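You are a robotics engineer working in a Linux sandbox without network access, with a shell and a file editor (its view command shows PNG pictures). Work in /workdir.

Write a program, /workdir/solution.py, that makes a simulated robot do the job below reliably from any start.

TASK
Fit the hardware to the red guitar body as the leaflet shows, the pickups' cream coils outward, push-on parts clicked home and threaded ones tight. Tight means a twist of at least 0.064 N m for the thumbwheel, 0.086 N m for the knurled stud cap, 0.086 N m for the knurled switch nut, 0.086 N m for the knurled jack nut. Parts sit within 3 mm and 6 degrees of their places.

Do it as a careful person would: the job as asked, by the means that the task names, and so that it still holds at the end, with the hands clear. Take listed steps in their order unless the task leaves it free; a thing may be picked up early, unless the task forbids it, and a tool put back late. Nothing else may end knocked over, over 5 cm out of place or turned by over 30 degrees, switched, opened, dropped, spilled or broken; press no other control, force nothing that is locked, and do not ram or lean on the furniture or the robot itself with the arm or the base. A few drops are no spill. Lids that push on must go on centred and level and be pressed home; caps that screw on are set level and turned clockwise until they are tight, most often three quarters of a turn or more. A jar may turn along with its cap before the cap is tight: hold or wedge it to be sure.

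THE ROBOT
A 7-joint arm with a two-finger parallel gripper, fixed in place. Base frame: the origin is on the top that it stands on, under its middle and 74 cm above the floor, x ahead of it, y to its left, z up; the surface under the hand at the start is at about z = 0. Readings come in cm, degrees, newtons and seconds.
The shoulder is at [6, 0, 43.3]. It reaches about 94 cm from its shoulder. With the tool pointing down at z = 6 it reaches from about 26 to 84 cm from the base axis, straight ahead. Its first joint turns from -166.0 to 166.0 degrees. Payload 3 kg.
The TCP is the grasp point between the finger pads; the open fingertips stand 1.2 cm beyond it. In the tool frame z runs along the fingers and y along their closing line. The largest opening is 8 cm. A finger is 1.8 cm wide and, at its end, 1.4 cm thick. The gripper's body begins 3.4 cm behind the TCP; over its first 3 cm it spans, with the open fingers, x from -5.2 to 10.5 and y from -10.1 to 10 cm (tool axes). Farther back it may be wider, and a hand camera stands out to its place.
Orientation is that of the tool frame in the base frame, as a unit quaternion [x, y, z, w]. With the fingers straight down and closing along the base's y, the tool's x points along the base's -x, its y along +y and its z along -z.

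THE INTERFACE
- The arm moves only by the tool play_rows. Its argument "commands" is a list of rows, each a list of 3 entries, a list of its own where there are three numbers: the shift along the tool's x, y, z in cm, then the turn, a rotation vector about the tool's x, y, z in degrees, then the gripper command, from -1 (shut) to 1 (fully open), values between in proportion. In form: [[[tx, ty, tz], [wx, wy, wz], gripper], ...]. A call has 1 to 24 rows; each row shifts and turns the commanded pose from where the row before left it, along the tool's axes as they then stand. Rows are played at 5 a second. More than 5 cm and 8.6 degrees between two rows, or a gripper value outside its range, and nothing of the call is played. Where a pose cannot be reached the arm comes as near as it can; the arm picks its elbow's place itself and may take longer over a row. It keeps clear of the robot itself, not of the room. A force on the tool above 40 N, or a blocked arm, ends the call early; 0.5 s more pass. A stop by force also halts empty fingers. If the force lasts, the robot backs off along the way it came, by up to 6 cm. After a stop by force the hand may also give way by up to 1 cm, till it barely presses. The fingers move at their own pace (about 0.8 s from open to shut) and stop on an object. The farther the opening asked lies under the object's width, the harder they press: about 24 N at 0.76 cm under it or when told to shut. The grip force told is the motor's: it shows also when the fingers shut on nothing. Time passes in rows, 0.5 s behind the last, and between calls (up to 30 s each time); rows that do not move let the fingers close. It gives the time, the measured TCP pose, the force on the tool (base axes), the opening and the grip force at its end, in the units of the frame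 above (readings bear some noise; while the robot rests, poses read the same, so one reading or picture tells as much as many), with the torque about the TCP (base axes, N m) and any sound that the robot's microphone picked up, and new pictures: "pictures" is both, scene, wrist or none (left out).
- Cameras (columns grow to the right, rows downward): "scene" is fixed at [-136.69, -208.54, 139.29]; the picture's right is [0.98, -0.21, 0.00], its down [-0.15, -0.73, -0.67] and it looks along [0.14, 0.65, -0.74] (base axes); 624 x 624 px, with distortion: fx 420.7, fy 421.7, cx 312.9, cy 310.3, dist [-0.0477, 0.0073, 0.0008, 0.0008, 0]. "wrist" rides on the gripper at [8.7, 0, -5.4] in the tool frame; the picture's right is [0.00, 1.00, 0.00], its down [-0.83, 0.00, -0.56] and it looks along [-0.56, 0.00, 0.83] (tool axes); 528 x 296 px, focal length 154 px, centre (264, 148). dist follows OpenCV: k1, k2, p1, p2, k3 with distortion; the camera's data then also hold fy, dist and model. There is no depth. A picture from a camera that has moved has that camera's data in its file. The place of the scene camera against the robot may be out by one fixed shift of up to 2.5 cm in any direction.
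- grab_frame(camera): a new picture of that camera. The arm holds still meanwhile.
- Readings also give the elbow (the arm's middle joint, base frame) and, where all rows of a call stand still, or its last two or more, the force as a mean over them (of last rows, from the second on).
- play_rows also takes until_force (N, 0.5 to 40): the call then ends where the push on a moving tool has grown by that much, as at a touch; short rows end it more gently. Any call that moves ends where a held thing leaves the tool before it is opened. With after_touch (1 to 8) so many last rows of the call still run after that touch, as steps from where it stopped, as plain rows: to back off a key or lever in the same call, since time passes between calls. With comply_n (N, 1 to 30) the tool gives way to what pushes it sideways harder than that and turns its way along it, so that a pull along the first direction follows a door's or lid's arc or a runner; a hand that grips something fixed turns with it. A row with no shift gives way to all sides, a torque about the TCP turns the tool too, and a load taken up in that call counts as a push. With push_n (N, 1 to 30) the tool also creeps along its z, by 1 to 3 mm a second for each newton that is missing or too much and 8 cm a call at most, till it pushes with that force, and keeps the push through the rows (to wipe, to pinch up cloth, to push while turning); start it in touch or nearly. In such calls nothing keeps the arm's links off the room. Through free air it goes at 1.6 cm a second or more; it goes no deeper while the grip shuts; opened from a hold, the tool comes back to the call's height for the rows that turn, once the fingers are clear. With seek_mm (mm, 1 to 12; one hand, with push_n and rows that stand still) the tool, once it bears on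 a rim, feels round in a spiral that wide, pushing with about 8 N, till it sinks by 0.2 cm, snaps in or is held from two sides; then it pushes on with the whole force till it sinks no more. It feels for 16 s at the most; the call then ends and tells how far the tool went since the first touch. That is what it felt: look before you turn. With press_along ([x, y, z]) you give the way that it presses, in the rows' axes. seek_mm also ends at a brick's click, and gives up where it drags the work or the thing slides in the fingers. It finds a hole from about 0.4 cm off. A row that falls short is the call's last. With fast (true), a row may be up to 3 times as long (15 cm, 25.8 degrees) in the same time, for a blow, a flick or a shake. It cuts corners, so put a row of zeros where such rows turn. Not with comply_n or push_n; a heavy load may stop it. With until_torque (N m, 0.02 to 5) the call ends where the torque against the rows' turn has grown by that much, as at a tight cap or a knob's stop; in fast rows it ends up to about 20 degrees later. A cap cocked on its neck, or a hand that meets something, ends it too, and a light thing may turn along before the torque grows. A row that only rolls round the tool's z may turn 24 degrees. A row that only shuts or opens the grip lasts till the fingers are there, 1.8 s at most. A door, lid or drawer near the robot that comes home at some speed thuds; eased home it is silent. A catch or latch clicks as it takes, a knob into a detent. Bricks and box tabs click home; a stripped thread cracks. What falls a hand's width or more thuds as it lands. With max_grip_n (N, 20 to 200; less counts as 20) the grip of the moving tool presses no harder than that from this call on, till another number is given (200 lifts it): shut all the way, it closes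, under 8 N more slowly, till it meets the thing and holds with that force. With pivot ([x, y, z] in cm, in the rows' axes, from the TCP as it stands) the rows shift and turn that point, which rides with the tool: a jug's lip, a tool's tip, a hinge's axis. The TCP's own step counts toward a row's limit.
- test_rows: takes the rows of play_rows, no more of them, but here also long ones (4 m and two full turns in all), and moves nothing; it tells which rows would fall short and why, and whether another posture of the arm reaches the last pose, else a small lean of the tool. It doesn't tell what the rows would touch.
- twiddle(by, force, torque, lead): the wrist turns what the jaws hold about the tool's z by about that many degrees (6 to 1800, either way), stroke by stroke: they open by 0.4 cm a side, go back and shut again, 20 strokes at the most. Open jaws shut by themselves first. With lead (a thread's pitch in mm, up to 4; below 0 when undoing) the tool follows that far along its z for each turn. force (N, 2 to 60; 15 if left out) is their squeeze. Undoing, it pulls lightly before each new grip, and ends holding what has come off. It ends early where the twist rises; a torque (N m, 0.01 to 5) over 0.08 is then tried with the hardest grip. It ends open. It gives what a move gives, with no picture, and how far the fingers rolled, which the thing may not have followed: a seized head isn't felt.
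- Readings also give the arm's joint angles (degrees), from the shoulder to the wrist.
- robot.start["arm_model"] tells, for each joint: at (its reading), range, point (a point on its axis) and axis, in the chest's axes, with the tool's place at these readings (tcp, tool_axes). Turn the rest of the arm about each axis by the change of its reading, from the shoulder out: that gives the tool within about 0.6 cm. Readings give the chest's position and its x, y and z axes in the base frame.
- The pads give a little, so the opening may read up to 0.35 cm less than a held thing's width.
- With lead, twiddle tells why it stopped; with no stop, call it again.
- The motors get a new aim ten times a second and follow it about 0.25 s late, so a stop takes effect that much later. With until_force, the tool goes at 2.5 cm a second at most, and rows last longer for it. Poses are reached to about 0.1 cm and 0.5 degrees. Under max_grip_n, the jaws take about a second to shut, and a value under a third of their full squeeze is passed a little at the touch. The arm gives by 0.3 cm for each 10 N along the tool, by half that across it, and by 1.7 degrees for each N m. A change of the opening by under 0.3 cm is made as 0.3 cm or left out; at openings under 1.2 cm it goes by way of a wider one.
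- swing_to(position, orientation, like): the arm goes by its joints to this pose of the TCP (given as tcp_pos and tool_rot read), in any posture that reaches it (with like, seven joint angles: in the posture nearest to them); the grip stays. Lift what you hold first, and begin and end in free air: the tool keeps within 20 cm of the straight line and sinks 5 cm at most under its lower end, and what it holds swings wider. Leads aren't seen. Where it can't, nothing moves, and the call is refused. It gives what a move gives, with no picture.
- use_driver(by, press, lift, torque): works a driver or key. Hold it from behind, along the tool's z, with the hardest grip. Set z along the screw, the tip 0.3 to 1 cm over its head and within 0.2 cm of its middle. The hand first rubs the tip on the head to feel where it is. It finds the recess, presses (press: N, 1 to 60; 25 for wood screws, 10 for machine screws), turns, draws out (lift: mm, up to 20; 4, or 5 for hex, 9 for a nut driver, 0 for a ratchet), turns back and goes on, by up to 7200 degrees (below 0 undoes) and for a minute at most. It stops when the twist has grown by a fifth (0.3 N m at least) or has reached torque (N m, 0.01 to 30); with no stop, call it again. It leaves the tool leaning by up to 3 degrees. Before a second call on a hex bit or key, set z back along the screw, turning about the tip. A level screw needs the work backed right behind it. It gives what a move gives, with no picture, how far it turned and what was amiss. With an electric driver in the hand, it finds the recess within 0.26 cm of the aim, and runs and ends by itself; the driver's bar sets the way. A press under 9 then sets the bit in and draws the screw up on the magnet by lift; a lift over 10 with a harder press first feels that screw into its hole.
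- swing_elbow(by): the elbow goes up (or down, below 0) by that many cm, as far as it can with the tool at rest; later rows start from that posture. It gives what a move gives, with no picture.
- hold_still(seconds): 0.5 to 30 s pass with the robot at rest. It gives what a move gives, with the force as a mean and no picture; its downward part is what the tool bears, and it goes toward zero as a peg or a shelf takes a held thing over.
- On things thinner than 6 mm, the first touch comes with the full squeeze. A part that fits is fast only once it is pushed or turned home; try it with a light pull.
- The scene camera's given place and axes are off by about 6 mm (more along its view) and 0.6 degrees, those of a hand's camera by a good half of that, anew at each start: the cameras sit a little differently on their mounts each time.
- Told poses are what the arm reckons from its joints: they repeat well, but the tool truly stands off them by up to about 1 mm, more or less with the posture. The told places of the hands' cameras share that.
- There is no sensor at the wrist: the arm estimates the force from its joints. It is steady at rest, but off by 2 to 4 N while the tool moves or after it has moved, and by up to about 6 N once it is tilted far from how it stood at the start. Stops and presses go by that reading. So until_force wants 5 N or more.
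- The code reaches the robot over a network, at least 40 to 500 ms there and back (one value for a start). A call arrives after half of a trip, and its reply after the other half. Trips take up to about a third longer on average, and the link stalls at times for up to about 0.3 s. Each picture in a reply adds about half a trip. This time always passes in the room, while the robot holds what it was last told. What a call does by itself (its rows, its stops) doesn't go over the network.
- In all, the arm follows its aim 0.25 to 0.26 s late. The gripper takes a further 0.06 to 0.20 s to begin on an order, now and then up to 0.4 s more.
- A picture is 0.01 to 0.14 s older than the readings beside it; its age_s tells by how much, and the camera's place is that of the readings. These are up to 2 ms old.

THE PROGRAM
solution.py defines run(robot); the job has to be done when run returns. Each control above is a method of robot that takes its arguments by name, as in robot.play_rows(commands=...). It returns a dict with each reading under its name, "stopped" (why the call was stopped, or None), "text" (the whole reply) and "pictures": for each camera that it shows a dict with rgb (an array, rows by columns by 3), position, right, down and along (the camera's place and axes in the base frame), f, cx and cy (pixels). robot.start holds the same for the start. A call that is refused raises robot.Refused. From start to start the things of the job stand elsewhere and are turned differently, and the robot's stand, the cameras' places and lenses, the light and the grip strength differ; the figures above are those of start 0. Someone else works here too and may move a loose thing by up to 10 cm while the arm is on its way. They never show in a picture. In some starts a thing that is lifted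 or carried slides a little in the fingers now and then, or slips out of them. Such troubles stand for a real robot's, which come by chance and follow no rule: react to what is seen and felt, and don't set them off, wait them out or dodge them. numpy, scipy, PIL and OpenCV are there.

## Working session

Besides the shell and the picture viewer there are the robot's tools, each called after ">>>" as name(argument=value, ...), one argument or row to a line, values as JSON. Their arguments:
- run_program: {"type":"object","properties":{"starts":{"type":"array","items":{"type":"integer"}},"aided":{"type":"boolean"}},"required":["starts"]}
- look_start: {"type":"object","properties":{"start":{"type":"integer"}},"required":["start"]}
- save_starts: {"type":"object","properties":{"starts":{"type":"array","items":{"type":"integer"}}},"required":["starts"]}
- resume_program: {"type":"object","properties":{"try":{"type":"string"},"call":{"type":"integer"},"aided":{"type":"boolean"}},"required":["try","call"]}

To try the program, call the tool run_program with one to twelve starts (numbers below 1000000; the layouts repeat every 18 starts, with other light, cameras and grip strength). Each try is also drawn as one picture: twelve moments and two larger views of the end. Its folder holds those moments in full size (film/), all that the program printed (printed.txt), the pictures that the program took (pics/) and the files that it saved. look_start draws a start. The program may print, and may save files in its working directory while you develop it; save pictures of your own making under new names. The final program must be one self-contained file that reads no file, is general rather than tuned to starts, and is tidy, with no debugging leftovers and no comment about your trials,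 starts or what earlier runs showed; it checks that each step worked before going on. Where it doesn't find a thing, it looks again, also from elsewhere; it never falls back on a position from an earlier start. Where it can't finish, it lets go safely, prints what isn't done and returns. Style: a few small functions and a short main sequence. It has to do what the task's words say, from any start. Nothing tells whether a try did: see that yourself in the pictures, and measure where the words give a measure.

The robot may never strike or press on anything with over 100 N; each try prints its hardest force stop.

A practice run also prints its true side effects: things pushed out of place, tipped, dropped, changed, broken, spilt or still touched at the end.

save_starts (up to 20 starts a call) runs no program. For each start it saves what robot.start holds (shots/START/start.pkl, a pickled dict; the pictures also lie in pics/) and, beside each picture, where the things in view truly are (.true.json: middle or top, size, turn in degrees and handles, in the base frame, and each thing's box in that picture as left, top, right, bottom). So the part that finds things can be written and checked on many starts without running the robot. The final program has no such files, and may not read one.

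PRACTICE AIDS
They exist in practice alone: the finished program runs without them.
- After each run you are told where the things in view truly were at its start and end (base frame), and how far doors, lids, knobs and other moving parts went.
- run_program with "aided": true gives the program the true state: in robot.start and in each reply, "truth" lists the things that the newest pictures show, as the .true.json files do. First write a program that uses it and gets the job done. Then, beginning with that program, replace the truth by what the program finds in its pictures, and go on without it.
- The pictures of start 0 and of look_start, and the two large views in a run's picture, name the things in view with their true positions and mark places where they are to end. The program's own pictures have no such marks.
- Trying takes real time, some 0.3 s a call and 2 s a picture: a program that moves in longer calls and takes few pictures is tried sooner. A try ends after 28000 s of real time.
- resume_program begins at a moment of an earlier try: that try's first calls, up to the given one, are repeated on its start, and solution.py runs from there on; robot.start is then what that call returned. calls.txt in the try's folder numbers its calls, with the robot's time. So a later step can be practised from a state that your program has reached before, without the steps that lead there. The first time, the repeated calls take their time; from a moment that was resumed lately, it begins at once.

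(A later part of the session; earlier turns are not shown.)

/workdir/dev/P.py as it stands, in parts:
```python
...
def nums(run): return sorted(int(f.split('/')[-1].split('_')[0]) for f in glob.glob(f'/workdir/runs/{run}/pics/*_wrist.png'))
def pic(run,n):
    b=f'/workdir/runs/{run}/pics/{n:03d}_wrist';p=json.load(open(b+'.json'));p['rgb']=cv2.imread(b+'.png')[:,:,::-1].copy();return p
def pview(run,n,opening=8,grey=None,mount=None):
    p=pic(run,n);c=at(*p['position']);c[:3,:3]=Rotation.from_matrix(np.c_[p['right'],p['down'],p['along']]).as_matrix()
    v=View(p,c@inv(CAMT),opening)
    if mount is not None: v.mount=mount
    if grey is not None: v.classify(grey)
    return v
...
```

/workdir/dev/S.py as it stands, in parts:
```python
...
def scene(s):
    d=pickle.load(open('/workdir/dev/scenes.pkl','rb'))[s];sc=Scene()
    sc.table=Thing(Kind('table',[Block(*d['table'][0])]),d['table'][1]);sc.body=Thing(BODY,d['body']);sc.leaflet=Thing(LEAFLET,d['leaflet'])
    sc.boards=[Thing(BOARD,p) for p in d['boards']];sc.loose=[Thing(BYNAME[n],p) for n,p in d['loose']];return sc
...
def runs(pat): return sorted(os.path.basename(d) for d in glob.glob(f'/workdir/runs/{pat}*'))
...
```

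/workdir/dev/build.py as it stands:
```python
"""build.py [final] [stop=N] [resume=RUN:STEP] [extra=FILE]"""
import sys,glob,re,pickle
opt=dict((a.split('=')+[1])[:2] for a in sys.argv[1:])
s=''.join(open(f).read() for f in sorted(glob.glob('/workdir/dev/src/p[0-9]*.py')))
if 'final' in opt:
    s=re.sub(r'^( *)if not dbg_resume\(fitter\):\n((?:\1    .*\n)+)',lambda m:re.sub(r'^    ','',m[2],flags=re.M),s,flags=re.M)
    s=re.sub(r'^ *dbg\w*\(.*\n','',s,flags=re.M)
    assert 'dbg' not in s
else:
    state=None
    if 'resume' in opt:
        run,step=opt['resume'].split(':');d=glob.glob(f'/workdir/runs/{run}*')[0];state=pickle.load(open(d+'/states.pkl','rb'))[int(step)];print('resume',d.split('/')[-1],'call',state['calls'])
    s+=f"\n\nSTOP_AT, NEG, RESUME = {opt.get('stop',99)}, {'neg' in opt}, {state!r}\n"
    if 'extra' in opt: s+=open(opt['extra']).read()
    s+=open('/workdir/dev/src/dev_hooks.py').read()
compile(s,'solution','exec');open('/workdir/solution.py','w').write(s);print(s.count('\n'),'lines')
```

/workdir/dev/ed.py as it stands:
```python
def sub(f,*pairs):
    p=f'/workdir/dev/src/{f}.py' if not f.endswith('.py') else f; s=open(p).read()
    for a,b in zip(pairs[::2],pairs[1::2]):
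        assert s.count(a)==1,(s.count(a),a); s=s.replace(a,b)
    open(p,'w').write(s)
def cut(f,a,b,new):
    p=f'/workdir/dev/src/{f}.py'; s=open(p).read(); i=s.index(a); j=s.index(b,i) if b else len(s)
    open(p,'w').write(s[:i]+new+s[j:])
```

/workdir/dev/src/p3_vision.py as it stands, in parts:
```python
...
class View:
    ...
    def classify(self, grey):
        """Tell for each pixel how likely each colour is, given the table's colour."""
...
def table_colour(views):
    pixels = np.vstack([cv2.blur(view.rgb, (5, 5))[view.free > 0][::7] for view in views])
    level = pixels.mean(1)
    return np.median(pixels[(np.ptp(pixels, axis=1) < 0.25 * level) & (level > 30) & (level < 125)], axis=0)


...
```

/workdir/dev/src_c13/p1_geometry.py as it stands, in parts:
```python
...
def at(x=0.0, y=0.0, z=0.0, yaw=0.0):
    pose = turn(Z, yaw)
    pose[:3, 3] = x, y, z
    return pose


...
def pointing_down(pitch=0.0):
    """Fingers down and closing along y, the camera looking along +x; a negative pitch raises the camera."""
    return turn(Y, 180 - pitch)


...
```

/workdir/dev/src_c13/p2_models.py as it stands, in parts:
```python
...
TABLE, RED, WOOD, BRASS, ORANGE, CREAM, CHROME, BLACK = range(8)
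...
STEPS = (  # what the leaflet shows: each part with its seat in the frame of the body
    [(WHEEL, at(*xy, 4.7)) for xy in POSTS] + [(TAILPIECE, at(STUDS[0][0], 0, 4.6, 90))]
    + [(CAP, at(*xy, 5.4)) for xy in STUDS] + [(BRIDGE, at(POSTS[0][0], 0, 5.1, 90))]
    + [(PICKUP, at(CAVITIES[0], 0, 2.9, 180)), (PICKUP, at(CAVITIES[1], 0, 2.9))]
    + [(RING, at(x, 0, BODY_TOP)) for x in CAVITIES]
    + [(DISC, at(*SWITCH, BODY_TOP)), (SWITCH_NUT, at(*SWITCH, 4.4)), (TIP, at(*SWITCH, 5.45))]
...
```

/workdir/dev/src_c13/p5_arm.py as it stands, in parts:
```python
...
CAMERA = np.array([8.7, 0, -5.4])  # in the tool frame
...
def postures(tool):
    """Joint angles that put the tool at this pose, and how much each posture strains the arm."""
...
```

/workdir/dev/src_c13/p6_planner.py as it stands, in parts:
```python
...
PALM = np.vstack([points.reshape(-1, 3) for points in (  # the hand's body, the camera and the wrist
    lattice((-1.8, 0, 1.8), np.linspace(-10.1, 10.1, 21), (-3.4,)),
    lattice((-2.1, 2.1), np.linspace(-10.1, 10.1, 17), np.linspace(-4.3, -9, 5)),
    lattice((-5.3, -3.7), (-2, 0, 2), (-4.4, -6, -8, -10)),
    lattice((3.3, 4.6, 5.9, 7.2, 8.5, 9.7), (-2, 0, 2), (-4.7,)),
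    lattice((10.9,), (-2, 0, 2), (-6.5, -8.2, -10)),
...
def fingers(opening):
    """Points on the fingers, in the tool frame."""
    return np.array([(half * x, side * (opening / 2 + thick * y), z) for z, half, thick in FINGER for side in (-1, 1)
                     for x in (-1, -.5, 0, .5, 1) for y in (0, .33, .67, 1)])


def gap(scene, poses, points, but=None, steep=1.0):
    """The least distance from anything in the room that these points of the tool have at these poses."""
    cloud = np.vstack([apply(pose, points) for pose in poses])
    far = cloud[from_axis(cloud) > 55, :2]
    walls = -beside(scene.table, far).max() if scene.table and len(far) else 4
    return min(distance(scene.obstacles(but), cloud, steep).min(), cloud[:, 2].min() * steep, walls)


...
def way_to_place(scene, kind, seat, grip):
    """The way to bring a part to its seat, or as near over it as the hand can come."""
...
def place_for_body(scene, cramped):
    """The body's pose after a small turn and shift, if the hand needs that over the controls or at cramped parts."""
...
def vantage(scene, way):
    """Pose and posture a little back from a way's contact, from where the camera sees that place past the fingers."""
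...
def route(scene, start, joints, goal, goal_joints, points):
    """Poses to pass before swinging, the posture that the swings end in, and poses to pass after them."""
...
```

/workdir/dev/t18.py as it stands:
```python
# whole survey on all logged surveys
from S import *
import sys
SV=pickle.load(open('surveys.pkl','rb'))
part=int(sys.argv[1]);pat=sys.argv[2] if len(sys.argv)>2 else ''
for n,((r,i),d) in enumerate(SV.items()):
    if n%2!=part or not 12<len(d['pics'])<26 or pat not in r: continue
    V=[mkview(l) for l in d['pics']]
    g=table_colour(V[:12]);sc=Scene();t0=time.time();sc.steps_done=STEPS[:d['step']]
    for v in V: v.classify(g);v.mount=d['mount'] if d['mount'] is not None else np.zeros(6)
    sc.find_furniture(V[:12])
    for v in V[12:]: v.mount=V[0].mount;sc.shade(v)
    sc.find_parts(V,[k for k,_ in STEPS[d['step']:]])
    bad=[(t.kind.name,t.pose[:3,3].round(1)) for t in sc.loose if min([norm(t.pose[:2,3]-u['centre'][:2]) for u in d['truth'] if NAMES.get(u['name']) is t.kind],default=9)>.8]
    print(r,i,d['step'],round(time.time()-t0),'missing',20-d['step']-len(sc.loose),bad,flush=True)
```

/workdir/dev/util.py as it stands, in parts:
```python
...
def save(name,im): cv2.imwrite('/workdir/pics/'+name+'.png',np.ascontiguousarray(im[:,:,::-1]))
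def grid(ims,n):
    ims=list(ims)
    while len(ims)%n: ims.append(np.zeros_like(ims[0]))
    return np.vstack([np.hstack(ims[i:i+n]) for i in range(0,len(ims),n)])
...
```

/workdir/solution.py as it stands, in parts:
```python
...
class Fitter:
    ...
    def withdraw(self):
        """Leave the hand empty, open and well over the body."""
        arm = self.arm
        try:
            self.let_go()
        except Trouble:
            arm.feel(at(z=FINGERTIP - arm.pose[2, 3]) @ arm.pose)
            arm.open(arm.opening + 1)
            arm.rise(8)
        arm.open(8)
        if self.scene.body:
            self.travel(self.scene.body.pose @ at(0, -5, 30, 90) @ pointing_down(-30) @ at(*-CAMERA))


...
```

View /workdir/pics/a.png

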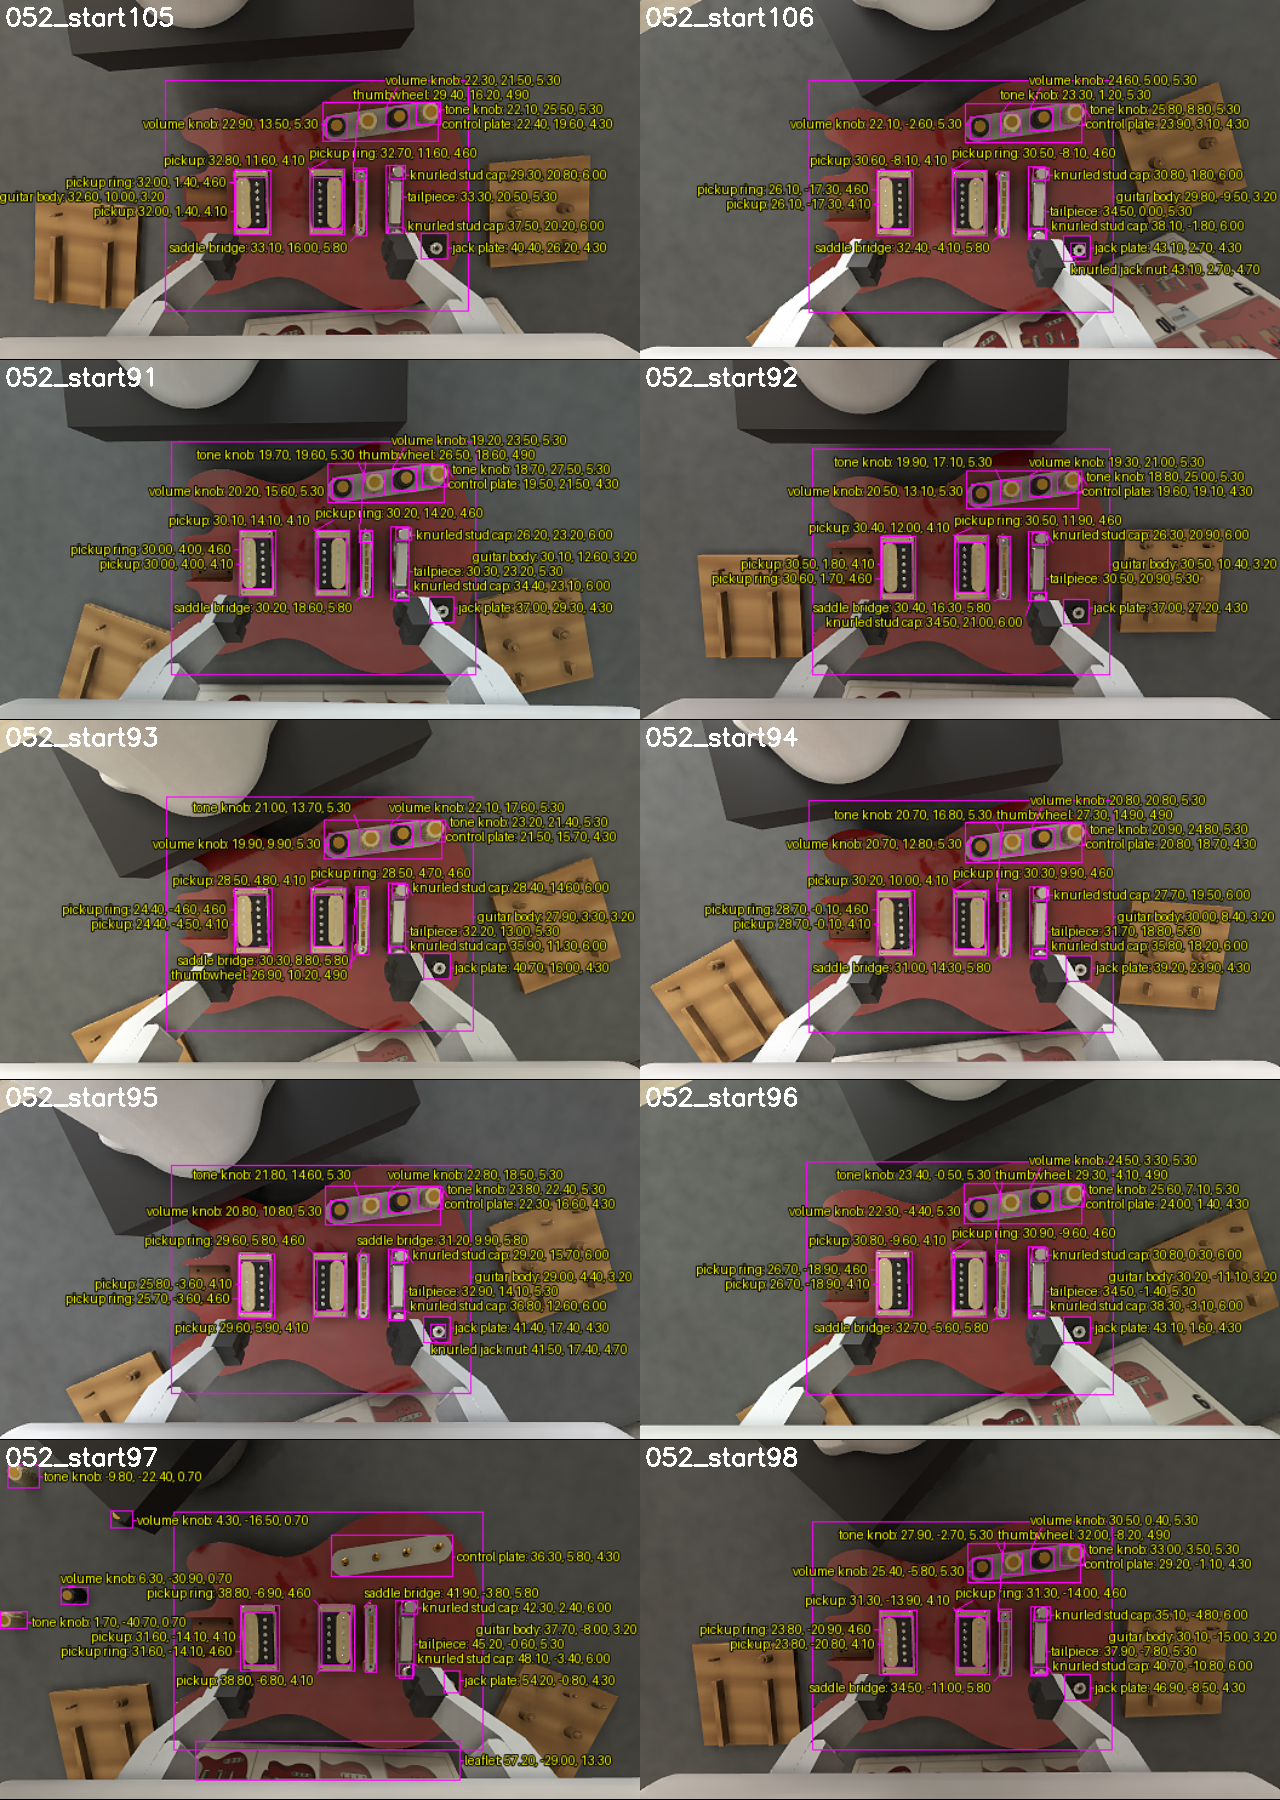

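```bash
cd /workdir/dev; cat > t63.py <<'EOF'
from P import *
import sys,re
ims=[]
for run in runs(sys.argv[1]):
    N=nums(run)[::-1];V=[pview(run,n,2) for n in N]
    H=[pview(run,n) for n in N[::-1][1:13]];grey=table_colour(H)
    # the tip's check is the last close look before the jack plate is fetched: find it by its orange blob
    got=[]
    for n,v in zip(N,V):
        if not 11<v.tool[2,3]<15.5: continue
        v.classify(grey);o=v.shares[ORANGE][110:200,230:300];r=v.shares[RED][90:180].mean()
        if (o>150).sum()>25 and r>30: got.append(n)
        if len(got)==1: break
    for n in got:
        im=cv2.resize(pic(run,n)['rgb'][100:200,204:324],None,fx=2.6,fy=2.6,interpolation=cv2.INTER_CUBIC);cv2.putText(im,run[9:]+' '+str(n),(5,25),0,.8,(255,255,0),2);ims.append(im)
save('a',grid(ims,5))
EOF
python t63.py 052; cat t4.py | head -50
```

```text
from S import *
import sys,os
WHEN=int(os.environ.get("WHEN",0))
def ang(T): return (round(wrap(heading(-T[:2,0]))),round(np.degrees(np.arccos(-T[2,2]))))
for s in map(int,sys.argv[1:]):
    sc=scene(s);moved=False;t0=time.time();out=[];q=np.array([0,20,0,130,0,30,0.]);pose=links(q)[2]
    def go(way,load=None):
        global q,pose
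        pts=np.vstack([PALM,fingers(way.opening)]+([] if load is None else [load]))
        try:
            a,l,b=route(sc,pose,q,way.hover,way.joints,pts)
            if a[-1][2,3]>20: out.append(f'   high route {a[-1][:3,3]} {b[0][:3,3]}')
        except Trouble as e: out.append(f'   NO ROUTE {pose[:3,3]} {way.hover[:3,3]}')
        q,pose=nearest_posture(way.hover,way.joints),way.hover
    for kind,seat in STEPS:
        b=place_for_body(sc,()) if len(sc.steps_done)==6 and not moved else None
        if b is not None and b is not sc.body.pose: out.append(f'move body {(inv(sc.body.pose)@b)[:2,3]} {err(BODY,b,sc.body.pose)[2]:.0f}');sc.body.pose=b
        for it in range(3):
            try: p=plan_step(sc,[t for t in sc.loose if t.kind is kind],seat)
            except Trouble as e:
                out.append(f'FAIL {e}')
                if moved or len(sc.steps_done)>6: break
                moved=True;b=place_for_body(sc,[t for t in sc.loose if t.kind is kind]);out.append(f'early move body {(inv(sc.body.pose)@b)[:2,3]} {err(BODY,b,sc.body.pose)[2]:.0f}');sc.body.pose=b;continue
            if p.cost>16: out.append(f'{kind.name} cost {p.cost:.1f} final {p.final} at {p.thing.pose[:2,3]} grip {p.grip.pose[:3,3]} aside {p.grip.aside:.1f} take {ang(p.take.contact)} {p.take.cost:.1f} play {p.take.opening-p.grip.width:.1f} place {p.place.contact[:3,3]} {ang(p.place.contact)} {p.place.cost:.1f} play {p.place.opening-p.grip.width:.1f}')
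            go(p.take);sc.loose.remove(p.thing)
            if p.thing.pose[2,3]>1.5: sc.racks.append(Thing(kind.rack,p.thing.pose))
            go(p.place,apply(inv(p.grip.pose),kind.points))
            if p.final: break
            sc.loose.append(Thing(kind,p.place.contact@inv(p.grip.pose)))
        if kind.turns:
            try:
                w,sw=way_to_turn(sc,kind,seat);go(w)
                if w.cost>6 or sw<180: out.append(f'turn {kind.name} {w.cost:.1f} sweep {sw}')
            except Trouble as e: out.append(f'FAIL {e}')
        if kind.click:
            try:
                w=way_to_press(sc,kind,seat);go(w)
                if w.cost>7: out.append(f'press {kind.name} {w.cost:.1f} {w.opening} {ang(w.contact)}')
            except Trouble as e: out.append(f'FAIL {e}')
        sc.steps_done.append((kind,seat))
    print('==',s,round(time.time()-t0),'s');print('\n'.join('  '+o for o in out),flush=True)
```

View /workdir/pics/a.png

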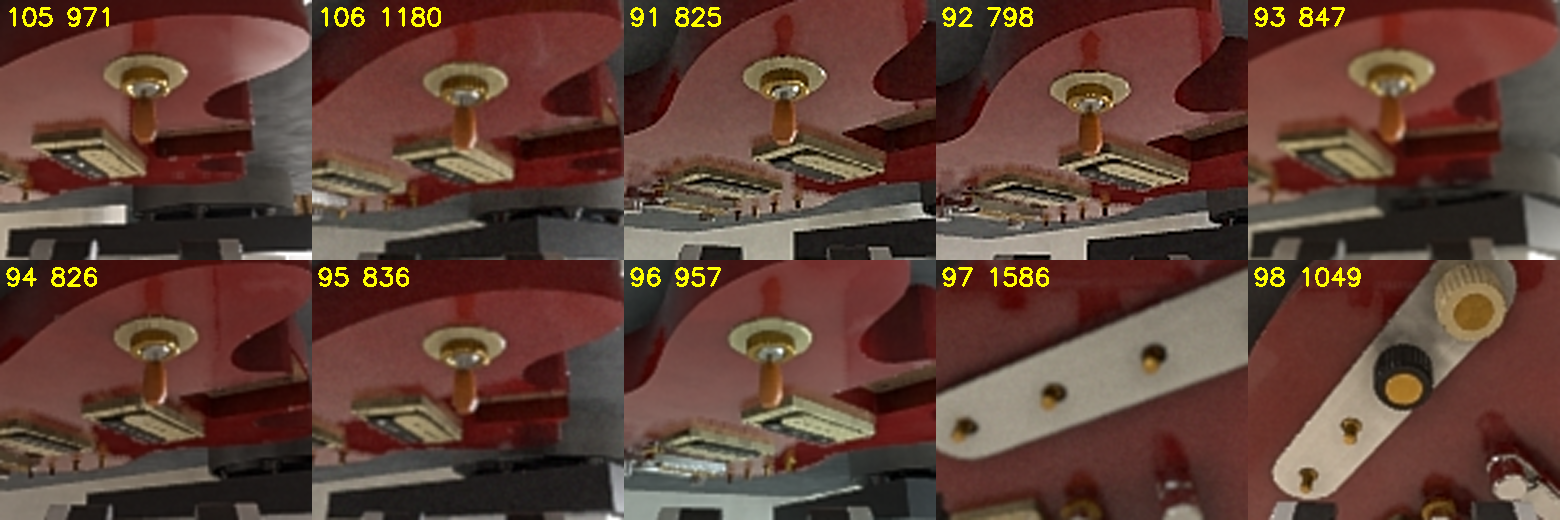

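```bash
cd /workdir/dev; cat > t64.py <<'EOF'
from P import *
for s in range(18):
    sc=scene(s);b=place_for_body(sc,());sc.body.pose=b;sc.steps_done=STEPS;sc.loose=[]
    kind,seat=STEPS[-1];w=vantage(sc,next(filter(None,(way_to_place(sc,kind,seat,g) for g in kind.grips))))
    pts=np.vstack([PALM,fingers(8)]);out=[]
    for y,h in ((-5,30),(1,30),(2,28)):
        goal=b@at(0,y,h,90)@pointing_down(-30)@at(*-CAMERA);o,st=postures(goal)
        try: route(sc,w[0],w[1],goal,o[st.argmin()],pts);out.append((round(gap(sc,[goal],pts),1),round(st.min(),1)))
        except Exception as e: out.append(str(e)[:20])
    print(s,out)
run='052_start98';ims=[]
for n in nums(run):
    if 770<n<880:
        im=pic(run,n)['rgb'][80:230,164:364].copy();cv2.putText(im,str(n),(5,20),0,.6,(255,255,0),2);ims.append(im)
save('a',grid(ims,6))
EOF
python t64.py
```

```text
0 [(np.float64(4.0), np.float64(1.3)), (np.float64(4.0), np.float64(1.2)), (np.float64(4.0), np.float64(1.2))]
1 [(np.float64(4.0), np.float64(2.0)), (np.float64(4.0), np.float64(1.4)), (np.float64(4.0), np.float64(1.4))]
2 [(np.float64(4.0), np.float64(1.9)), (np.float64(4.0), np.float64(1.4)), (np.float64(4.0), np.float64(1.4))]
3 [(np.float64(4.0), np.float64(3.5)), (np.float64(4.0), np.float64(1.8)), (np.float64(4.0), np.float64(1.9))]
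4 [(np.float64(4.0), np.float64(2.2)), (np.float64(4.0), np.float64(1.6)), (np.float64(4.0), np.float64(1.5))]
5 [(np.float64(4.0), np.float64(2.9)), (np.float64(4.0), np.float64(1.9)), (np.float64(4.0), np.float64(1.6))]
6 [(np.float64(4.0), np.float64(2.1)), (np.float64(4.0), np.float64(1.5)), (np.float64(4.0), np.float64(1.4))]
7 [(np.float64(4.0), np.float64(1.5)), (np.float64(4.0), np.float64(1.3)), (np.float64(4.0), np.float64(1.2))]
8 [(np.float64(4.0), np.float64(1.7)), (np.float64(4.0), np.float64(1.3)), (np.float64(4.0), np.float64(1.3))]
9 [(np.float64(4.0), np.float64(1.6)), (np.float64(4.0), np.float64(1.4)), (np.float64(4.0), np.float64(1.3))]
10 [(np.float64(4.0), np.float64(1.9)), (np.float64(4.0), np.float64(1.4)), (np.float64(4.0), np.float64(1.3))]
11 [(np.float64(4.0), np.float64(1.7)), (np.float64(4.0), np.float64(1.3)), (np.float64(4.0), np.float64(1.3))]
12 [(np.float64(4.0), np.float64(1.6)), (np.float64(4.0), np.float64(1.4)), (np.float64(4.0), np.float64(1.3))]
13 [(np.float64(4.0), np.float64(1.8)), (np.float64(4.0), np.float64(1.4)), (np.float64(4.0), np.float64(1.4))]
14 [(np.float64(4.0), np.float64(1.5)), (np.float64(4.0), np.float64(1.2)), (np.float64(4.0), np.float64(1.2))]
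15 [(np.float64(4.0), np.float64(1.7)), (np.float64(4.0), np.float64(1.4)), (np.float64(4.0), np.float64(1.3))]
16 [(np.float64(4.0), np.float64(2.0)), (np.float64(4.0), np.float64(1.5)), (np.float64(4.0), np.float64(1.4))]
17 [(np.float64(4.0), np.float64(1.9)), (np.float64(4.0), np.float64(1.4)), (np.float64(4.0), np.float64(1.3))]
```

View /workdir/pics/a.png

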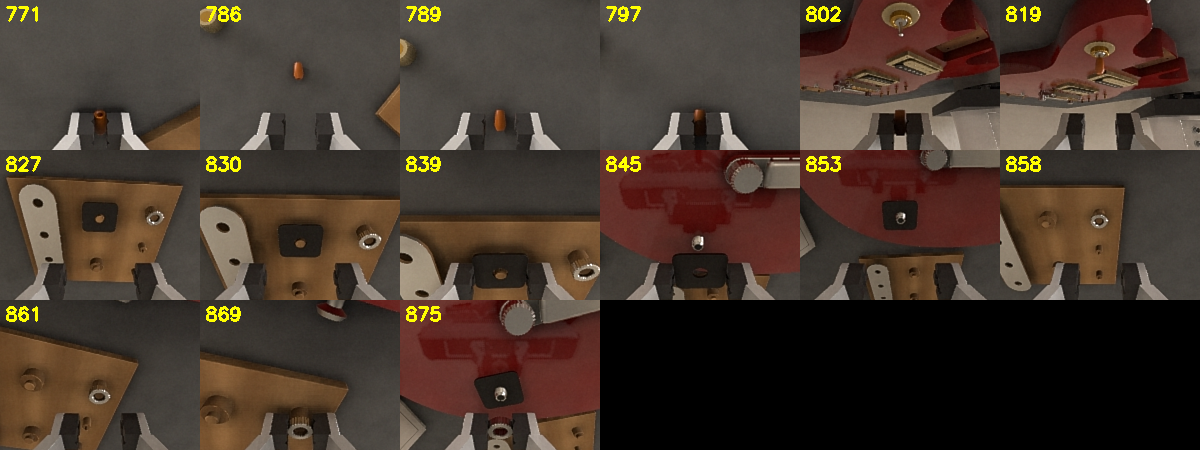

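```bash
cd /workdir/dev; cat > e.py <<'EOF'
from ed import *
sub('p7_job','at(0, -5, 30, 90)','at(0, 2, 28, 90)')
EOF
python e.py; (timeout 420 python t18.py 0 > o1.txt 2>&1 &  timeout 420 python t18.py 1 > o2.txt 2>&1; wait); cut -c1-170 o1.txt | head -30; cut -c1-170 o2.txt | head -30; python build.py final; awk 'length>120' ../solution.py
```

```text
038_start1 0 0 36 missing 0 []
038_start1 143 17 9 missing 0 []
038_start11 0 0 35 missing 0 [('jack nut', array([32.4, 51.1,  1.7]))]
038_start11 158 19 8 missing 0 []
038_start12 95 12 17 missing 0 []
038_start6 0 0 36 missing 0 []
039_start21 0 0 34 missing 0 []
039_start24 58 4 30 missing 1 []
039_start24 96 4 30 missing 0 []
039_start24 133 4 29 missing 0 []
039_start27 0 0 32 missing 0 []
039_start27 81 5 27 missing 0 []
039_start32 0 0 38 missing 0 []
039_start32 145 12 18 missing 0 []
039_start32 198 12 18 missing 0 []
039_start32 262 12 17 missing 1 []
038_start1 66 7 27 missing 0 []
038_start10 0 0 36 missing 0 [('jack nut', array([29.9, 37.4,  1.7]))]
038_start11 60 6 27 missing 0 [('jack nut', array([32.3, 51.1,  1.7]))]
038_start12 0 0 36 missing 0 []
038_start4 0 0 36 missing 0 []
039_start18 0 0 31 missing 0 [('jack nut', array([37.6, 60.8,  1.7]))]
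039_start24 0 0 32 missing 0 []
039_start24 76 4 30 missing 0 []
039_start24 115 4 36 missing 0 [('stud cap', array([ 51.3, -24.2,   0.8]))]
039_start25 0 0 39 missing 0 []
039_start27 58 5 26 missing 0 []
039_start27 157 12 14 missing 0 []
039_start32 73 7 30 missing 0 []
039_start32 172 12 16 missing 0 []
1801 lines
```

>>> run_program(
  starts=[99,100,101,102,103,104,107,108,109,110],
)

```text
start 99: the program ran to its end; ended at 2939 s after 1265 calls; force stops 0; side effects: none; picture: runs/053_start99/film.png
truly, at the start (base frame, cm): guitar body middle [31.0, 18.4, 3.2], turned -92.0 degrees; pickup middle [17.2, -10.8, 1.2], turned -95.0 degrees; pickup middle [23.5, -18.3, 1.2], turned -87.0 degrees; control plate middle [44.2, 57.1, 1.8], turned -64.0 degrees; pickup ring middle [37.2, -21.1, 2.1], turned 1.0 degrees; pickup ring middle [43.1, -21.1, 2.1], turned 1.0 degrees; leaflet middle [60.4, 10.5, 13.3], turned -89.0 degrees; parts board middle [37.6, -21.1, 1.1], turned -89.0 degrees
truly, at the end (base frame, cm): guitar body middle [31.0, 18.2, 3.2], turned -92.0 degrees; pickup middle [30.7, 9.6, 4.1], turned -92.0 degrees; pickup middle [31.1, 19.7, 4.1], turned 88.0 degrees; tailpiece middle [31.4, 28.8, 5.3], turned -2.0 degrees; saddle bridge middle [31.2, 24.1, 5.8], turned 178.0 degrees; control plate middle [20.5, 27.3, 4.3], turned 96.0 degrees; switch disc middle [40.5, 2.8, 4.3], turned 159.0 degrees; jack plate middle [38.3, 34.7, 4.3], turned -93.0 degrees; pickup ring middle [30.7, 9.5, 4.6], turned 89.0 degrees; pickup ring middle [31.1, 19.7, 4.6], turned 88.0 degrees; thumbwheel middle [34.9, 24.0, 4.9], turned -81.0 degrees; knurled stud cap middle [35.5, 28.6, 6.0], turned 20.0 degrees; thumbwheel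 middle [27.5, 24.3, 4.9], turned 10.0 degrees; knurled stud cap middle [27.3, 28.9, 6.0], turned -158.0 degrees; volume knob middle [21.2, 21.4, 5.3], turned -153.0 degrees; tone knob middle [20.8, 25.3, 5.3], turned -161.0 degrees
At the tailpiece: the tailpiece slipped out of the fingers.
All the hardware is fitted.

start 100: the program ran to its end; ended at 2252 s after 1048 calls; force stops 0; side effects: none; picture: runs/053_start100/film.png
truly, at the start (base frame, cm): guitar body middle [31.0, 11.0, 3.2], turned -90.0 degrees; pickup middle [30.7, -17.6, 1.2], turned -171.0 degrees; pickup middle [16.3, -40.8, 1.2], turned 38.0 degrees; tailpiece middle [19.9, 40.9, 0.7], turned 124.0 degrees; saddle bridge middle [13.4, 53.3, 0.7], turned 61.0 degrees; control plate middle [41.2, 42.9, 1.8], turned -89.0 degrees; switch disc middle [35.1, 46.2, 1.8], turned -89.0 degrees; jack plate middle [35.3, 38.2, 1.8], turned -89.0 degrees; pickup ring middle [43.0, -26.7, 2.1], turned 1.0 degrees; pickup ring middle [48.9, -26.6, 2.1], turned 1.0 degrees; thumbwheel middle [29.6, 47.6, 1.9], turned -89.0 degrees; knurled stud cap middle [5.4, 26.4, 0.6], turned -104.0 degrees; thumbwheel middle [29.7, 42.6, 1.9], turned -89.0 degrees; knurled stud cap middle [62.3, 34.4, 0.6], turned -43.0 degrees; volume knob middle [20.5, -14.6, 0.7], turned -23.0 degrees; tone knob middle [14.2, -18.9, 0.7], turned -139.0 degrees
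truly, at the end (base frame, cm): guitar body middle [30.8, 10.9, 3.2], turned -90.0 degrees; pickup middle [30.8, 2.3, 4.1], turned -90.0 degrees; pickup middle [30.8, 12.6, 4.1], turned 90.0 degrees; tailpiece middle [30.7, 21.5, 5.3], turned -180.0 degrees; saddle bridge middle [30.8, 16.9, 5.8], turned -180.0 degrees; control plate middle [20.0, 19.7, 4.3], turned -82.0 degrees; switch disc middle [40.9, -4.1, 4.3], turned 151.0 degrees; jack plate middle [37.3, 27.7, 4.3], turned -91.0 degrees; pickup ring middle [30.8, 2.3, 4.6], turned 90.0 degrees; pickup ring middle [30.8, 12.5, 4.6], turned 90.0 degrees; thumbwheel middle [34.5, 16.9, 4.9], turned -28.0 degrees; knurled stud cap middle [34.9, 21.5, 6.0], turned 164.0 degrees; knurled stud cap middle [26.7, 21.5, 6.0], turned -179.0 degrees; volume knob middle [20.8, 13.7, 5.3], turned 97.0 degrees; tone knob middle [20.3, 17.7, 5.3], turned -4.0 degrees; volume knob middle [19.7, 21.7, 5.3], turned 102.0 degrees
All the hardware is fitted.

start 101: the program ran to its end; ended at 2451 s after 1387 calls; force stops 0; side effects: none; picture: runs/053_start101/film.png
truly, at the start (base frame, cm): guitar body middle [33.2, 15.8, 3.2], turned -91.0 degrees; pickup middle [38.5, -32.4, 1.2], turned 46.0 degrees; control plate middle [44.7, 53.8, 1.8], turned -102.0 degrees; switch disc middle [39.5, 58.4, 1.8], turned -102.0 degrees; jack plate middle [37.9, 50.6, 1.8], turned -102.0 degrees; pickup ring middle [45.3, -16.7, 2.1], turned -4.0 degrees; pickup ring middle [51.2, -17.2, 2.1], turned -4.0 degrees; thumbwheel middle [34.4, 61.1, 1.9], turned -102.0 degrees; thumbwheel middle [33.4, 56.2, 1.9], turned -102.0 degrees; knurled switch nut middle [39.8, -12.3, 2.0], turned -94.0 degrees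; knurled jack nut middle [32.4, 51.3, 2.0], turned -102.0 degrees; leaflet middle [61.7, 22.0, 13.3], turned -91.0 degrees; parts board middle [39.3, 54.9, 1.1], turned -102.0 degrees
truly, at the end (base frame, cm): guitar body middle [33.1, 15.6, 3.2], turned -91.0 degrees; pickup middle [33.0, 7.0, 4.1], turned -91.0 degrees; pickup middle [33.1, 17.2, 4.1], turned 89.0 degrees; tailpiece middle [33.4, 26.2, 5.3], turned 178.0 degrees; saddle bridge middle [33.3, 21.6, 5.8], turned 179.0 degrees; control plate middle [44.7, 53.8, 1.8], turned -102.0 degrees; switch disc middle [39.5, 58.4, 1.8], turned -102.0 degrees; jack plate middle [37.9, 50.6, 1.8], turned -102.0 degrees; pickup ring middle [33.1, 17.2, 4.6], turned -92.0 degrees; pickup ring middle [36.5, 16.4, 5.3], turned -95.0 degrees; thumbwheel middle [29.5, 21.7, 4.9], turned -29.0 degrees; knurled stud cap middle [37.4, 26.1, 6.0], turned 168.0 degrees; thumbwheel middle [36.9, 21.5, 4.9], turned -133.0 degrees; knurled stud cap middle [29.2, 26.3, 6.0], turned -156.0 degrees; volume knob middle [19.6, -9.8, 0.7], turned -27.0 degrees; knurled switch nut middle [39.8, -12.3, 2.0], turned -94.0 degrees
At the pickup ring: the pickup ring slipped out of the fingers.
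At the pickup ring: the fingers closed on 0.0 cm instead of 0.9 cm.
At the pickup ring: something is in the way of the fingers.
At the pickup ring: the pickup ring is not in sight.
At the pickup ring: the pickup ring is not in sight.
At the pickup ring: the pickup ring is not in sight.
At the pickup ring: the pickup ring is not in sight.
At the pickup ring: the pickup ring is not in sight.
At the pickup ring: the pickup ring is not in sight.
At the pickup ring: the pickup ring is not in sight.
At the pickup ring: the pickup ring is not in sight.
At the pickup ring: the pickup ring is not in sight.
Not fitted: pickup ring, switch disc, switch nut, switch tip, jack plate, jack nut, control plate, cream knob, black knob, cream knob, black knob.

start 102: the program ran to its end; ended at 2183 s after 1072 calls; force stops 0; side effects: none; picture: runs/053_start102/film.png
truly, at the start (base frame, cm): guitar body middle [32.4, 12.6, 3.2], turned -94.0 degrees; pickup middle [24.9, -24.5, 1.2], turned -88.0 degrees; pickup middle [20.2, -38.3, 1.2], turned 177.0 degrees; control plate middle [43.4, 50.1, 1.8], turned -79.0 degrees; pickup ring middle [43.4, -23.4, 2.1], turned -12.0 degrees; pickup ring middle [49.1, -24.7, 2.1], turned -12.0 degrees; knurled switch nut middle [38.5, -18.3, 2.0], turned -102.0 degrees; parts board middle [43.7, -23.5, 1.1], turned -102.0 degrees; leaflet middle [61.4, 11.0, 13.3], turned -90.0 degrees
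truly, at the end (base frame, cm): guitar body middle [32.3, 12.6, 3.2], turned -94.0 degrees; pickup middle [31.7, 3.9, 4.1], turned -94.0 degrees; pickup middle [32.5, 14.2, 4.1], turned 86.0 degrees; tailpiece middle [33.1, 23.1, 5.3], turned -5.0 degrees; saddle bridge middle [32.8, 18.5, 5.8], turned -4.0 degrees; control plate middle [22.2, 22.0, 4.3], turned 94.0 degrees; switch disc middle [41.3, -3.1, 4.3], turned 141.0 degrees; jack plate middle [40.1, 28.8, 4.3], turned -95.0 degrees; pickup ring middle [31.8, 4.0, 4.6], turned 86.0 degrees; pickup ring middle [32.5, 14.1, 4.6], turned 86.0 degrees; thumbwheel middle [36.5, 18.3, 4.9], turned -110.0 degrees; knurled stud cap middle [37.2, 22.8, 6.0], turned 143.0 degrees; knurled stud cap middle [29.0, 23.4, 6.0], turned -96.0 degrees; volume knob middle [22.6, 16.1, 5.3], turned 64.0 degrees; tone knob middle [21.8, 28.1, 5.3], turned 27.0 degrees; volume knob middle [22.1, 24.1, 5.3], turned 157.0 degrees
All the hardware is fitted.

start 103: the program ran to its end; ended at 2149 s after 1042 calls; force stops 1, the hardest at 40 N; side effects: none; picture: runs/053_start103/film.png
truly, at the start (base frame, cm): guitar body middle [31.2, 11.9, 3.2], turned -90.0 degrees; pickup middle [17.6, -26.7, 1.2], turned -71.0 degrees; pickup middle [29.2, -37.9, 1.2], turned -155.0 degrees; tailpiece middle [19.8, 44.2, 0.7], turned -101.0 degrees; control plate middle [40.7, 49.9, 1.8], turned -98.0 degrees; pickup ring middle [35.7, -20.9, 2.1], turned -3.0 degrees; pickup ring middle [41.6, -21.2, 2.1], turned -3.0 degrees; knurled stud cap middle [39.9, 37.4, 0.6], turned -15.0 degrees; volume knob middle [2.3, -28.5, 0.7], turned -160.0 degrees; leaflet middle [59.9, 4.8, 13.3], turned -90.0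 degrees; parts board middle [35.3, 50.7, 1.1], turned -98.0 degrees
truly, at the end (base frame, cm): guitar body middle [31.2, 11.9, 3.2], turned -90.0 degrees; pickup middle [31.1, 3.4, 4.1], turned -90.0 degrees; pickup middle [31.2, 13.5, 4.1], turned 90.0 degrees; tailpiece middle [31.3, 22.4, 5.3], turned -1.0 degrees; saddle bridge middle [31.2, 17.9, 5.8], turned 0.0 degrees; control plate middle [20.5, 20.8, 4.3], turned 97.0 degrees; switch disc middle [41.1, -3.3, 4.3], turned 141.0 degrees; jack plate middle [38.0, 28.6, 4.3], turned -91.0 degrees; pickup ring middle [31.2, 3.3, 4.6], turned 90.0 degrees; pickup ring middle [31.2, 13.5, 4.6], turned 90.0 degrees; thumbwheel middle [35.0, 17.8, 4.9], turned 156.0 degrees; knurled stud cap middle [27.2, 22.5, 6.0], turned 153.0 degrees; knurled stud cap middle [35.4, 22.4, 6.0], turned 0.0 degrees; volume knob middle [21.3, 14.8, 5.3], turned -36.0 degrees; tone knob middle [20.8, 18.8, 5.3], turned 69.0 degrees; volume knob middle [20.2, 22.7, 5.3], turned -131.0 degrees
All the hardware is fitted.

start 104: the program ran to its end; ended at 5249 s after 3105 calls; force stops 1, the hardest at 40 N; side effects: none; picture: runs/053_start104/film.png
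truly, at the start (base frame, cm): guitar body middle [39.1, -5.6, 3.2], turned -133.0 degrees; pickup middle [6.1, -18.3, 1.2], turned 144.0 degrees; pickup middle [-10.9, -16.3, 1.2], turned -44.0 degrees; tailpiece middle [59.6, 27.0, 0.7], turned 169.0 degrees; saddle bridge middle [40.3, 27.9, 0.7], turned -15.0 degrees; control plate middle [70.0, 8.5, 1.8], turned -135.0 degrees; switch disc middle [68.2, 15.2, 1.8], turned -135.0 degrees; jack plate middle [62.6, 9.5, 1.8], turned -135.0 degrees; pickup ring middle [21.1, -32.7, 2.1], turned -47.0 degrees; pickup ring middle [25.1, -37.0, 2.1], turned -47.0 degrees; knurled stud cap middle [49.5, 28.7, 0.6], turned -33.0 degrees; knurled stud cap middle [43.7, 37.3, 0.6], turned 21.0 degrees; volume knob middle [8.3, -28.3, 0.7], turned 167.0 degrees; tone knob middle [4.7, -46.4, 0.7], turned 35.0 degrees; volume knob middle [3.0, -30.1, 0.7], turned -11.0 degrees; parts board middle [66.1, 12.4, 1.1], turned -135.0 degrees
truly, at the end (base frame, cm): guitar body middle [38.6, -5.8, 3.2], turned -133.0 degrees; pickup middle [39.6, -4.6, 4.1], turned 47.0 degrees; pickup middle [32.7, -12.2, 4.1], turned -132.0 degrees; tailpiece middle [45.8, 2.0, 5.3], turned -43.0 degrees; saddle bridge middle [42.6, -1.4, 5.8], turned 137.0 degrees; control plate middle [36.6, 8.0, 4.3], turned 56.0 degrees; switch disc middle [35.8, -23.7, 4.3], turned 169.0 degrees; jack plate middle [54.8, 2.0, 4.3], turned -133.0 degrees; pickup ring middle [32.8, -12.2, 4.6], turned 48.0 degrees; pickup ring middle [39.7, -4.7, 4.6], turned 47.0 degrees; thumbwheel middle [45.4, -3.9, 4.9], turned -147.0 degrees; knurled stud cap middle [48.8, -0.8, 6.0], turned -76.0 degrees; knurled stud cap middle [42.8, 4.7, 6.0], turned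 -41.0 degrees; volume knob middle [8.3, -28.3, 0.7], turned 167.0 degrees; volume knob middle [37.7, 9.6, 5.3], turned -142.0 degrees; tone knob middle [40.0, 12.9, 5.3], turned 39.0 degrees
At the pickup: the pickup cannot be made out.
At the pickup: the pickup cannot be made out.
At the pickup: the pickup cannot be made out.
At the pickup: the pickup cannot be made out.
At the pickup: the pickup cannot be made out.
At the pickup: the pickup cannot be made out.
At the pickup: something is in the way of the fingers.
At the pickup: the pickup slipped out of the fingers.
At the pickup ring: the pickup ring slipped out of the fingers.
At the cream knob: the cream knob slipped out of the fingers.
At the cream knob: the cream knob slipped out of the fingers.
At the cream knob: the cream knob is not in sight.
At the cream knob: the cream knob is not in sight.
At the cream knob: the cream knob is not in sight.
At the cream knob: the cream knob is not in sight.
At the cream knob: the cream knob is not in sight.
At the cream knob: the cream knob is not in sight.
At the cream knob: the cream knob is not in sight.
At the cream knob: the cream knob is not in sight.
Not fitted: cream knob, black knob.

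start 107: the program ran to its end; ended at 2289 s after 1080 calls; force stops 2, the hardest at 40 N; side effects: none; picture: runs/053_start107/film.png
truly, at the start (base frame, cm): guitar body middle [29.6, 21.2, 3.2], turned -93.0 degrees; pickup middle [16.8, -6.6, 1.2], turned -96.0 degrees; pickup middle [23.2, -14.6, 1.2], turned -105.0 degrees; tailpiece middle [20.9, 68.6, 0.7], turned -41.0 degrees; saddle bridge middle [21.8, 50.3, 0.7], turned -150.0 degrees; control plate middle [45.6, 59.7, 1.8], turned -84.0 degrees; switch disc middle [39.2, 62.6, 1.8], turned -84.0 degrees; jack plate middle [40.0, 54.6, 1.8], turned -84.0 degrees; pickup ring middle [38.5, -13.9, 2.1], turned -3.0 degrees; pickup ring middle [44.4, -14.2, 2.1], turned -3.0 degrees; thumbwheel middle [33.6, 63.5, 1.9], turned -84.0 degrees; thumbwheel middle [34.1, 58.5, 1.9], turned -84.0 degrees; knurled stud cap middle [23.0, 60.3, 0.6], turned -103.0 degrees; volume knob middle [15.1, -13.8, 0.7], turned 100.0 degrees; tone knob middle [32.9, -27.4, 0.7], turned 166.0 degrees; volume knob middle [22.1, -31.3, 0.7], turned -40.0 degrees
truly, at the end (base frame, cm): guitar body middle [29.6, 20.9, 3.2], turned -93.0 degrees; pickup middle [29.2, 12.4, 4.1], turned -92.0 degrees; pickup middle [29.8, 22.5, 4.1], turned 88.0 degrees; tailpiece middle [30.1, 31.5, 5.3], turned -3.0 degrees; saddle bridge middle [30.0, 26.9, 5.8], turned -3.0 degrees; control plate middle [19.3, 30.2, 4.3], turned 95.0 degrees; switch disc middle [38.9, 5.4, 4.3], turned -73.0 degrees; jack plate middle [37.1, 37.4, 4.3], turned -93.0 degrees; pickup ring middle [29.2, 12.3, 4.6], turned 87.0 degrees; pickup ring middle [29.7, 22.5, 4.6], turned 88.0 degrees; thumbwheel middle [26.3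, 27.1, 4.9], turned -13.0 degrees; knurled stud cap middle [26.1, 31.7, 6.0], turned 120.0 degrees; thumbwheel middle [33.6, 26.7, 4.9], turned -104.0 degrees; knurled stud cap middle [34.3, 31.3, 6.0], turned -137.0 degrees; volume knob middle [19.8, 24.3, 5.3], turned -174.0 degrees; tone knob middle [18.8, 36.2, 5.3], turned -77.0 degrees
All the hardware is fitted.

start 108: the program ran to its end; ended at 2093 s after 1094 calls; force stops 0; side effects: none; picture: runs/053_start108/film.png
truly, at the start (base frame, cm): guitar body middle [32.0, 33.2, 3.2], turned -95.0 degrees; pickup middle [28.3, -2.9, 1.2], turned -110.0 degrees; pickup middle [29.5, -12.9, 1.2], turned -145.0 degrees; tailpiece middle [6.0, 60.5, 0.7], turned -7.0 degrees; control plate middle [48.4, 67.4, 1.8], turned -83.0 degrees; pickup ring middle [49.9, -1.0, 2.1], turned 6.0 degrees; pickup ring middle [55.7, -0.3, 2.1], turned 6.0 degrees; knurled switch nut middle [43.7, 2.4, 2.0], turned -84.0 degrees; switch tip middle [43.1, 0.3, 1.3], turned -149.0 degrees; parts board middle [50.3, -0.9, 1.1], turned -84.0 degrees; leaflet middle [61.4, 31.0, 13.3], turned -90.0 degrees
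truly, at the end (base frame, cm): guitar body middle [31.8, 33.1, 3.2], turned -94.0 degrees; pickup middle [31.2, 24.5, 4.1], turned -95.0 degrees; pickup middle [31.9, 34.7, 4.1], turned 85.0 degrees; tailpiece middle [32.7, 43.7, 5.3], turned -4.0 degrees; saddle bridge middle [32.3, 39.1, 5.8], turned -4.0 degrees; control plate middle [21.8, 42.7, 4.3], turned -86.0 degrees; switch disc middle [40.7, 17.4, 4.3], turned 31.0 degrees; jack plate middle [39.7, 49.3, 4.3], turned -95.0 degrees; pickup ring middle [31.2, 24.5, 4.6], turned 86.0 degrees; pickup ring middle [32.0, 34.7, 4.6], turned 85.0 degrees; thumbwheel middle [28.6, 39.3, 4.9], turned -88.0 degrees; knurled stud cap middle [28.6, 44.0, 6.0], turned -179.0 degrees; thumbwheel middle [36.0, 38.8, 4.9], turned -88.0 degrees; knurled stud cap middle [36.7, 43.3, 6.0], turned -85.0 degrees; volume knob middle [22.1, 36.7, 5.3], turned -142.0 degrees; tone knob middle [21.4, 48.7, 5.3], turned -29.0 degrees
At the switch tip: the fingers closed on 0.8 cm instead of 1.5 cm.
All the hardware is fitted.

start 109: the program ran to its end; ended at 2421 s after 1053 calls; force stops 0; side effects: none; picture: runs/053_start109/film.png
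truly, at the start (base frame, cm): guitar body middle [30.1, 12.7, 3.2], turned -91.0 degrees; pickup middle [17.7, -16.1, 1.2], turned 57.0 degrees; pickup middle [18.8, -27.7, 1.2], turned -92.0 degrees; control plate middle [49.2, 48.5, 1.8], turned -76.0 degrees; switch disc middle [42.6, 50.5, 1.8], turned -76.0 degrees; jack plate middle [44.4, 42.7, 1.8], turned -76.0 degrees; pickup ring middle [47.7, -20.9, 2.1], turned -21.0 degrees; pickup ring middle [53.2, -23.1, 2.1], turned -21.0 degrees; thumbwheel middle [36.9, 50.7, 1.9], turned -76.0 degrees; thumbwheel middle [38.0, 45.8, 1.9], turned -76.0 degrees; knurled switch nut middle [43.7, -15.1, 2.0], turned -111.0 degrees; knurled jack nut middle [39.2, 41.0, 2.0], turned -76.0 degrees; leaflet middle [61.2, 12.7, 13.3], turned -91.0 degrees; parts board middle [43.9, 47.2, 1.1], turned -76.0 degrees
truly, at the end (base frame, cm): guitar body middle [30.0, 12.7, 3.2], turned -91.0 degrees; pickup middle [29.8, 4.1, 4.1], turned -91.0 degrees; pickup middle [30.0, 14.2, 4.1], turned 88.0 degrees; tailpiece middle [30.2, 23.2, 5.3], turned -1.0 degrees; saddle bridge middle [30.1, 18.6, 5.8], turned 179.0 degrees; control plate middle [19.3, 21.6, 4.3], turned -83.0 degrees; switch disc middle [39.7, -2.5, 4.3], turned -48.0 degrees; jack plate middle [36.9, 29.3, 4.3], turned -91.0 degrees; pickup ring middle [29.9, 4.0, 4.6], turned 89.0 degrees; pickup ring middle [30.0, 14.2, 4.6], turned 88.0 degrees; thumbwheel middle [33.8, 18.6, 4.9], turned -33.0 degrees; knurled stud cap middle [34.3, 23.2, 6.0], turned 153.0 degrees; knurled stud cap middle [26.1, 23.3, 6.0], turned 38.0 degrees; volume knob middle [20.1, 15.7, 5.3], turned 147.0 degrees; tone knob middle [19.6, 19.6, 5.3], turned 138.0 degrees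; volume knob middle [19.1, 23.6, 5.3], turned -14.0 degrees
All the hardware is fitted.

start 110: the program ran to its end; ended at 2127 s after 1057 calls; force stops 1, the hardest at 40 N; side effects: none; picture: runs/053_start110/film.png
truly, at the start (base frame, cm): guitar body middle [30.7, 10.5, 3.2], turned -90.0 degrees; pickup middle [36.0, -40.4, 1.2], turned 64.0 degrees; pickup middle [53.9, -18.3, 1.2], turned 176.0 degrees; tailpiece middle [36.8, 60.8, 0.7], turned 21.0 degrees; saddle bridge middle [6.4, 33.3, 0.7], turned 23.0 degrees; control plate middle [39.2, 45.0, 1.8], turned -90.0 degrees; switch disc middle [33.2, 48.5, 1.8], turned -90.0 degrees; jack plate middle [33.2, 40.5, 1.8], turned -90.0 degrees; pickup ring middle [37.6, -23.5, 2.1], turned 0.0 degrees; pickup ring middle [43.5, -23.5, 2.1], turned 0.0 degrees; thumbwheel middle [27.7, 50.0, 1.9], turned -90.0 degrees; knurled stud cap middle [13.9, 50.5, 0.6], turned -68.0 degrees; thumbwheel middle [27.7, 45.0, 1.9], turned -90.0 degrees; volume knob middle [5.3, -18.5, 0.7], turned -89.0 degrees; tone knob middle [26.4, -16.8, 0.7], turned -176.0 degrees; volume knob middle [19.1, -42.9, 0.7], turned -102.0 degrees
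truly, at the end (base frame, cm): guitar body middle [30.8, 10.4, 3.2], turned -90.0 degrees; pickup middle [30.7, 12.0, 4.1], turned 90.0 degrees; pickup middle [30.8, 1.8, 4.1], turned -90.0 degrees; tailpiece middle [30.8, 21.0, 5.3], turned -179.0 degrees; saddle bridge middle [30.8, 16.4, 5.8], turned 0.0 degrees; control plate middle [20.0, 19.1, 4.3], turned -82.0 degrees; switch disc middle [40.9, -4.5, 4.3], turned 136.0 degrees; jack plate middle [37.4, 27.2, 4.3], turned -90.0 degrees; pickup ring middle [30.9, 1.8, 4.6], turned 91.0 degrees; pickup ring middle [30.8, 12.0, 4.6], turned 90.0 degrees; thumbwheel middle [34.5, 16.4, 4.9], turned -29.0 degrees; knurled stud cap middle [26.7, 20.9, 6.0], turned -41.0 degrees; knurled stud cap middle [34.9, 21.0, 6.0], turned 146.0 degrees; volume knob middle [20.8, 13.2, 5.3], turned -28.0 degrees; tone knob middle [19.1, 25.0, 5.3], turned -161.0 degrees; volume knob middle [19.7, 21.1, 5.3], turned 152.0 degrees
All the hardware is fitted.
```

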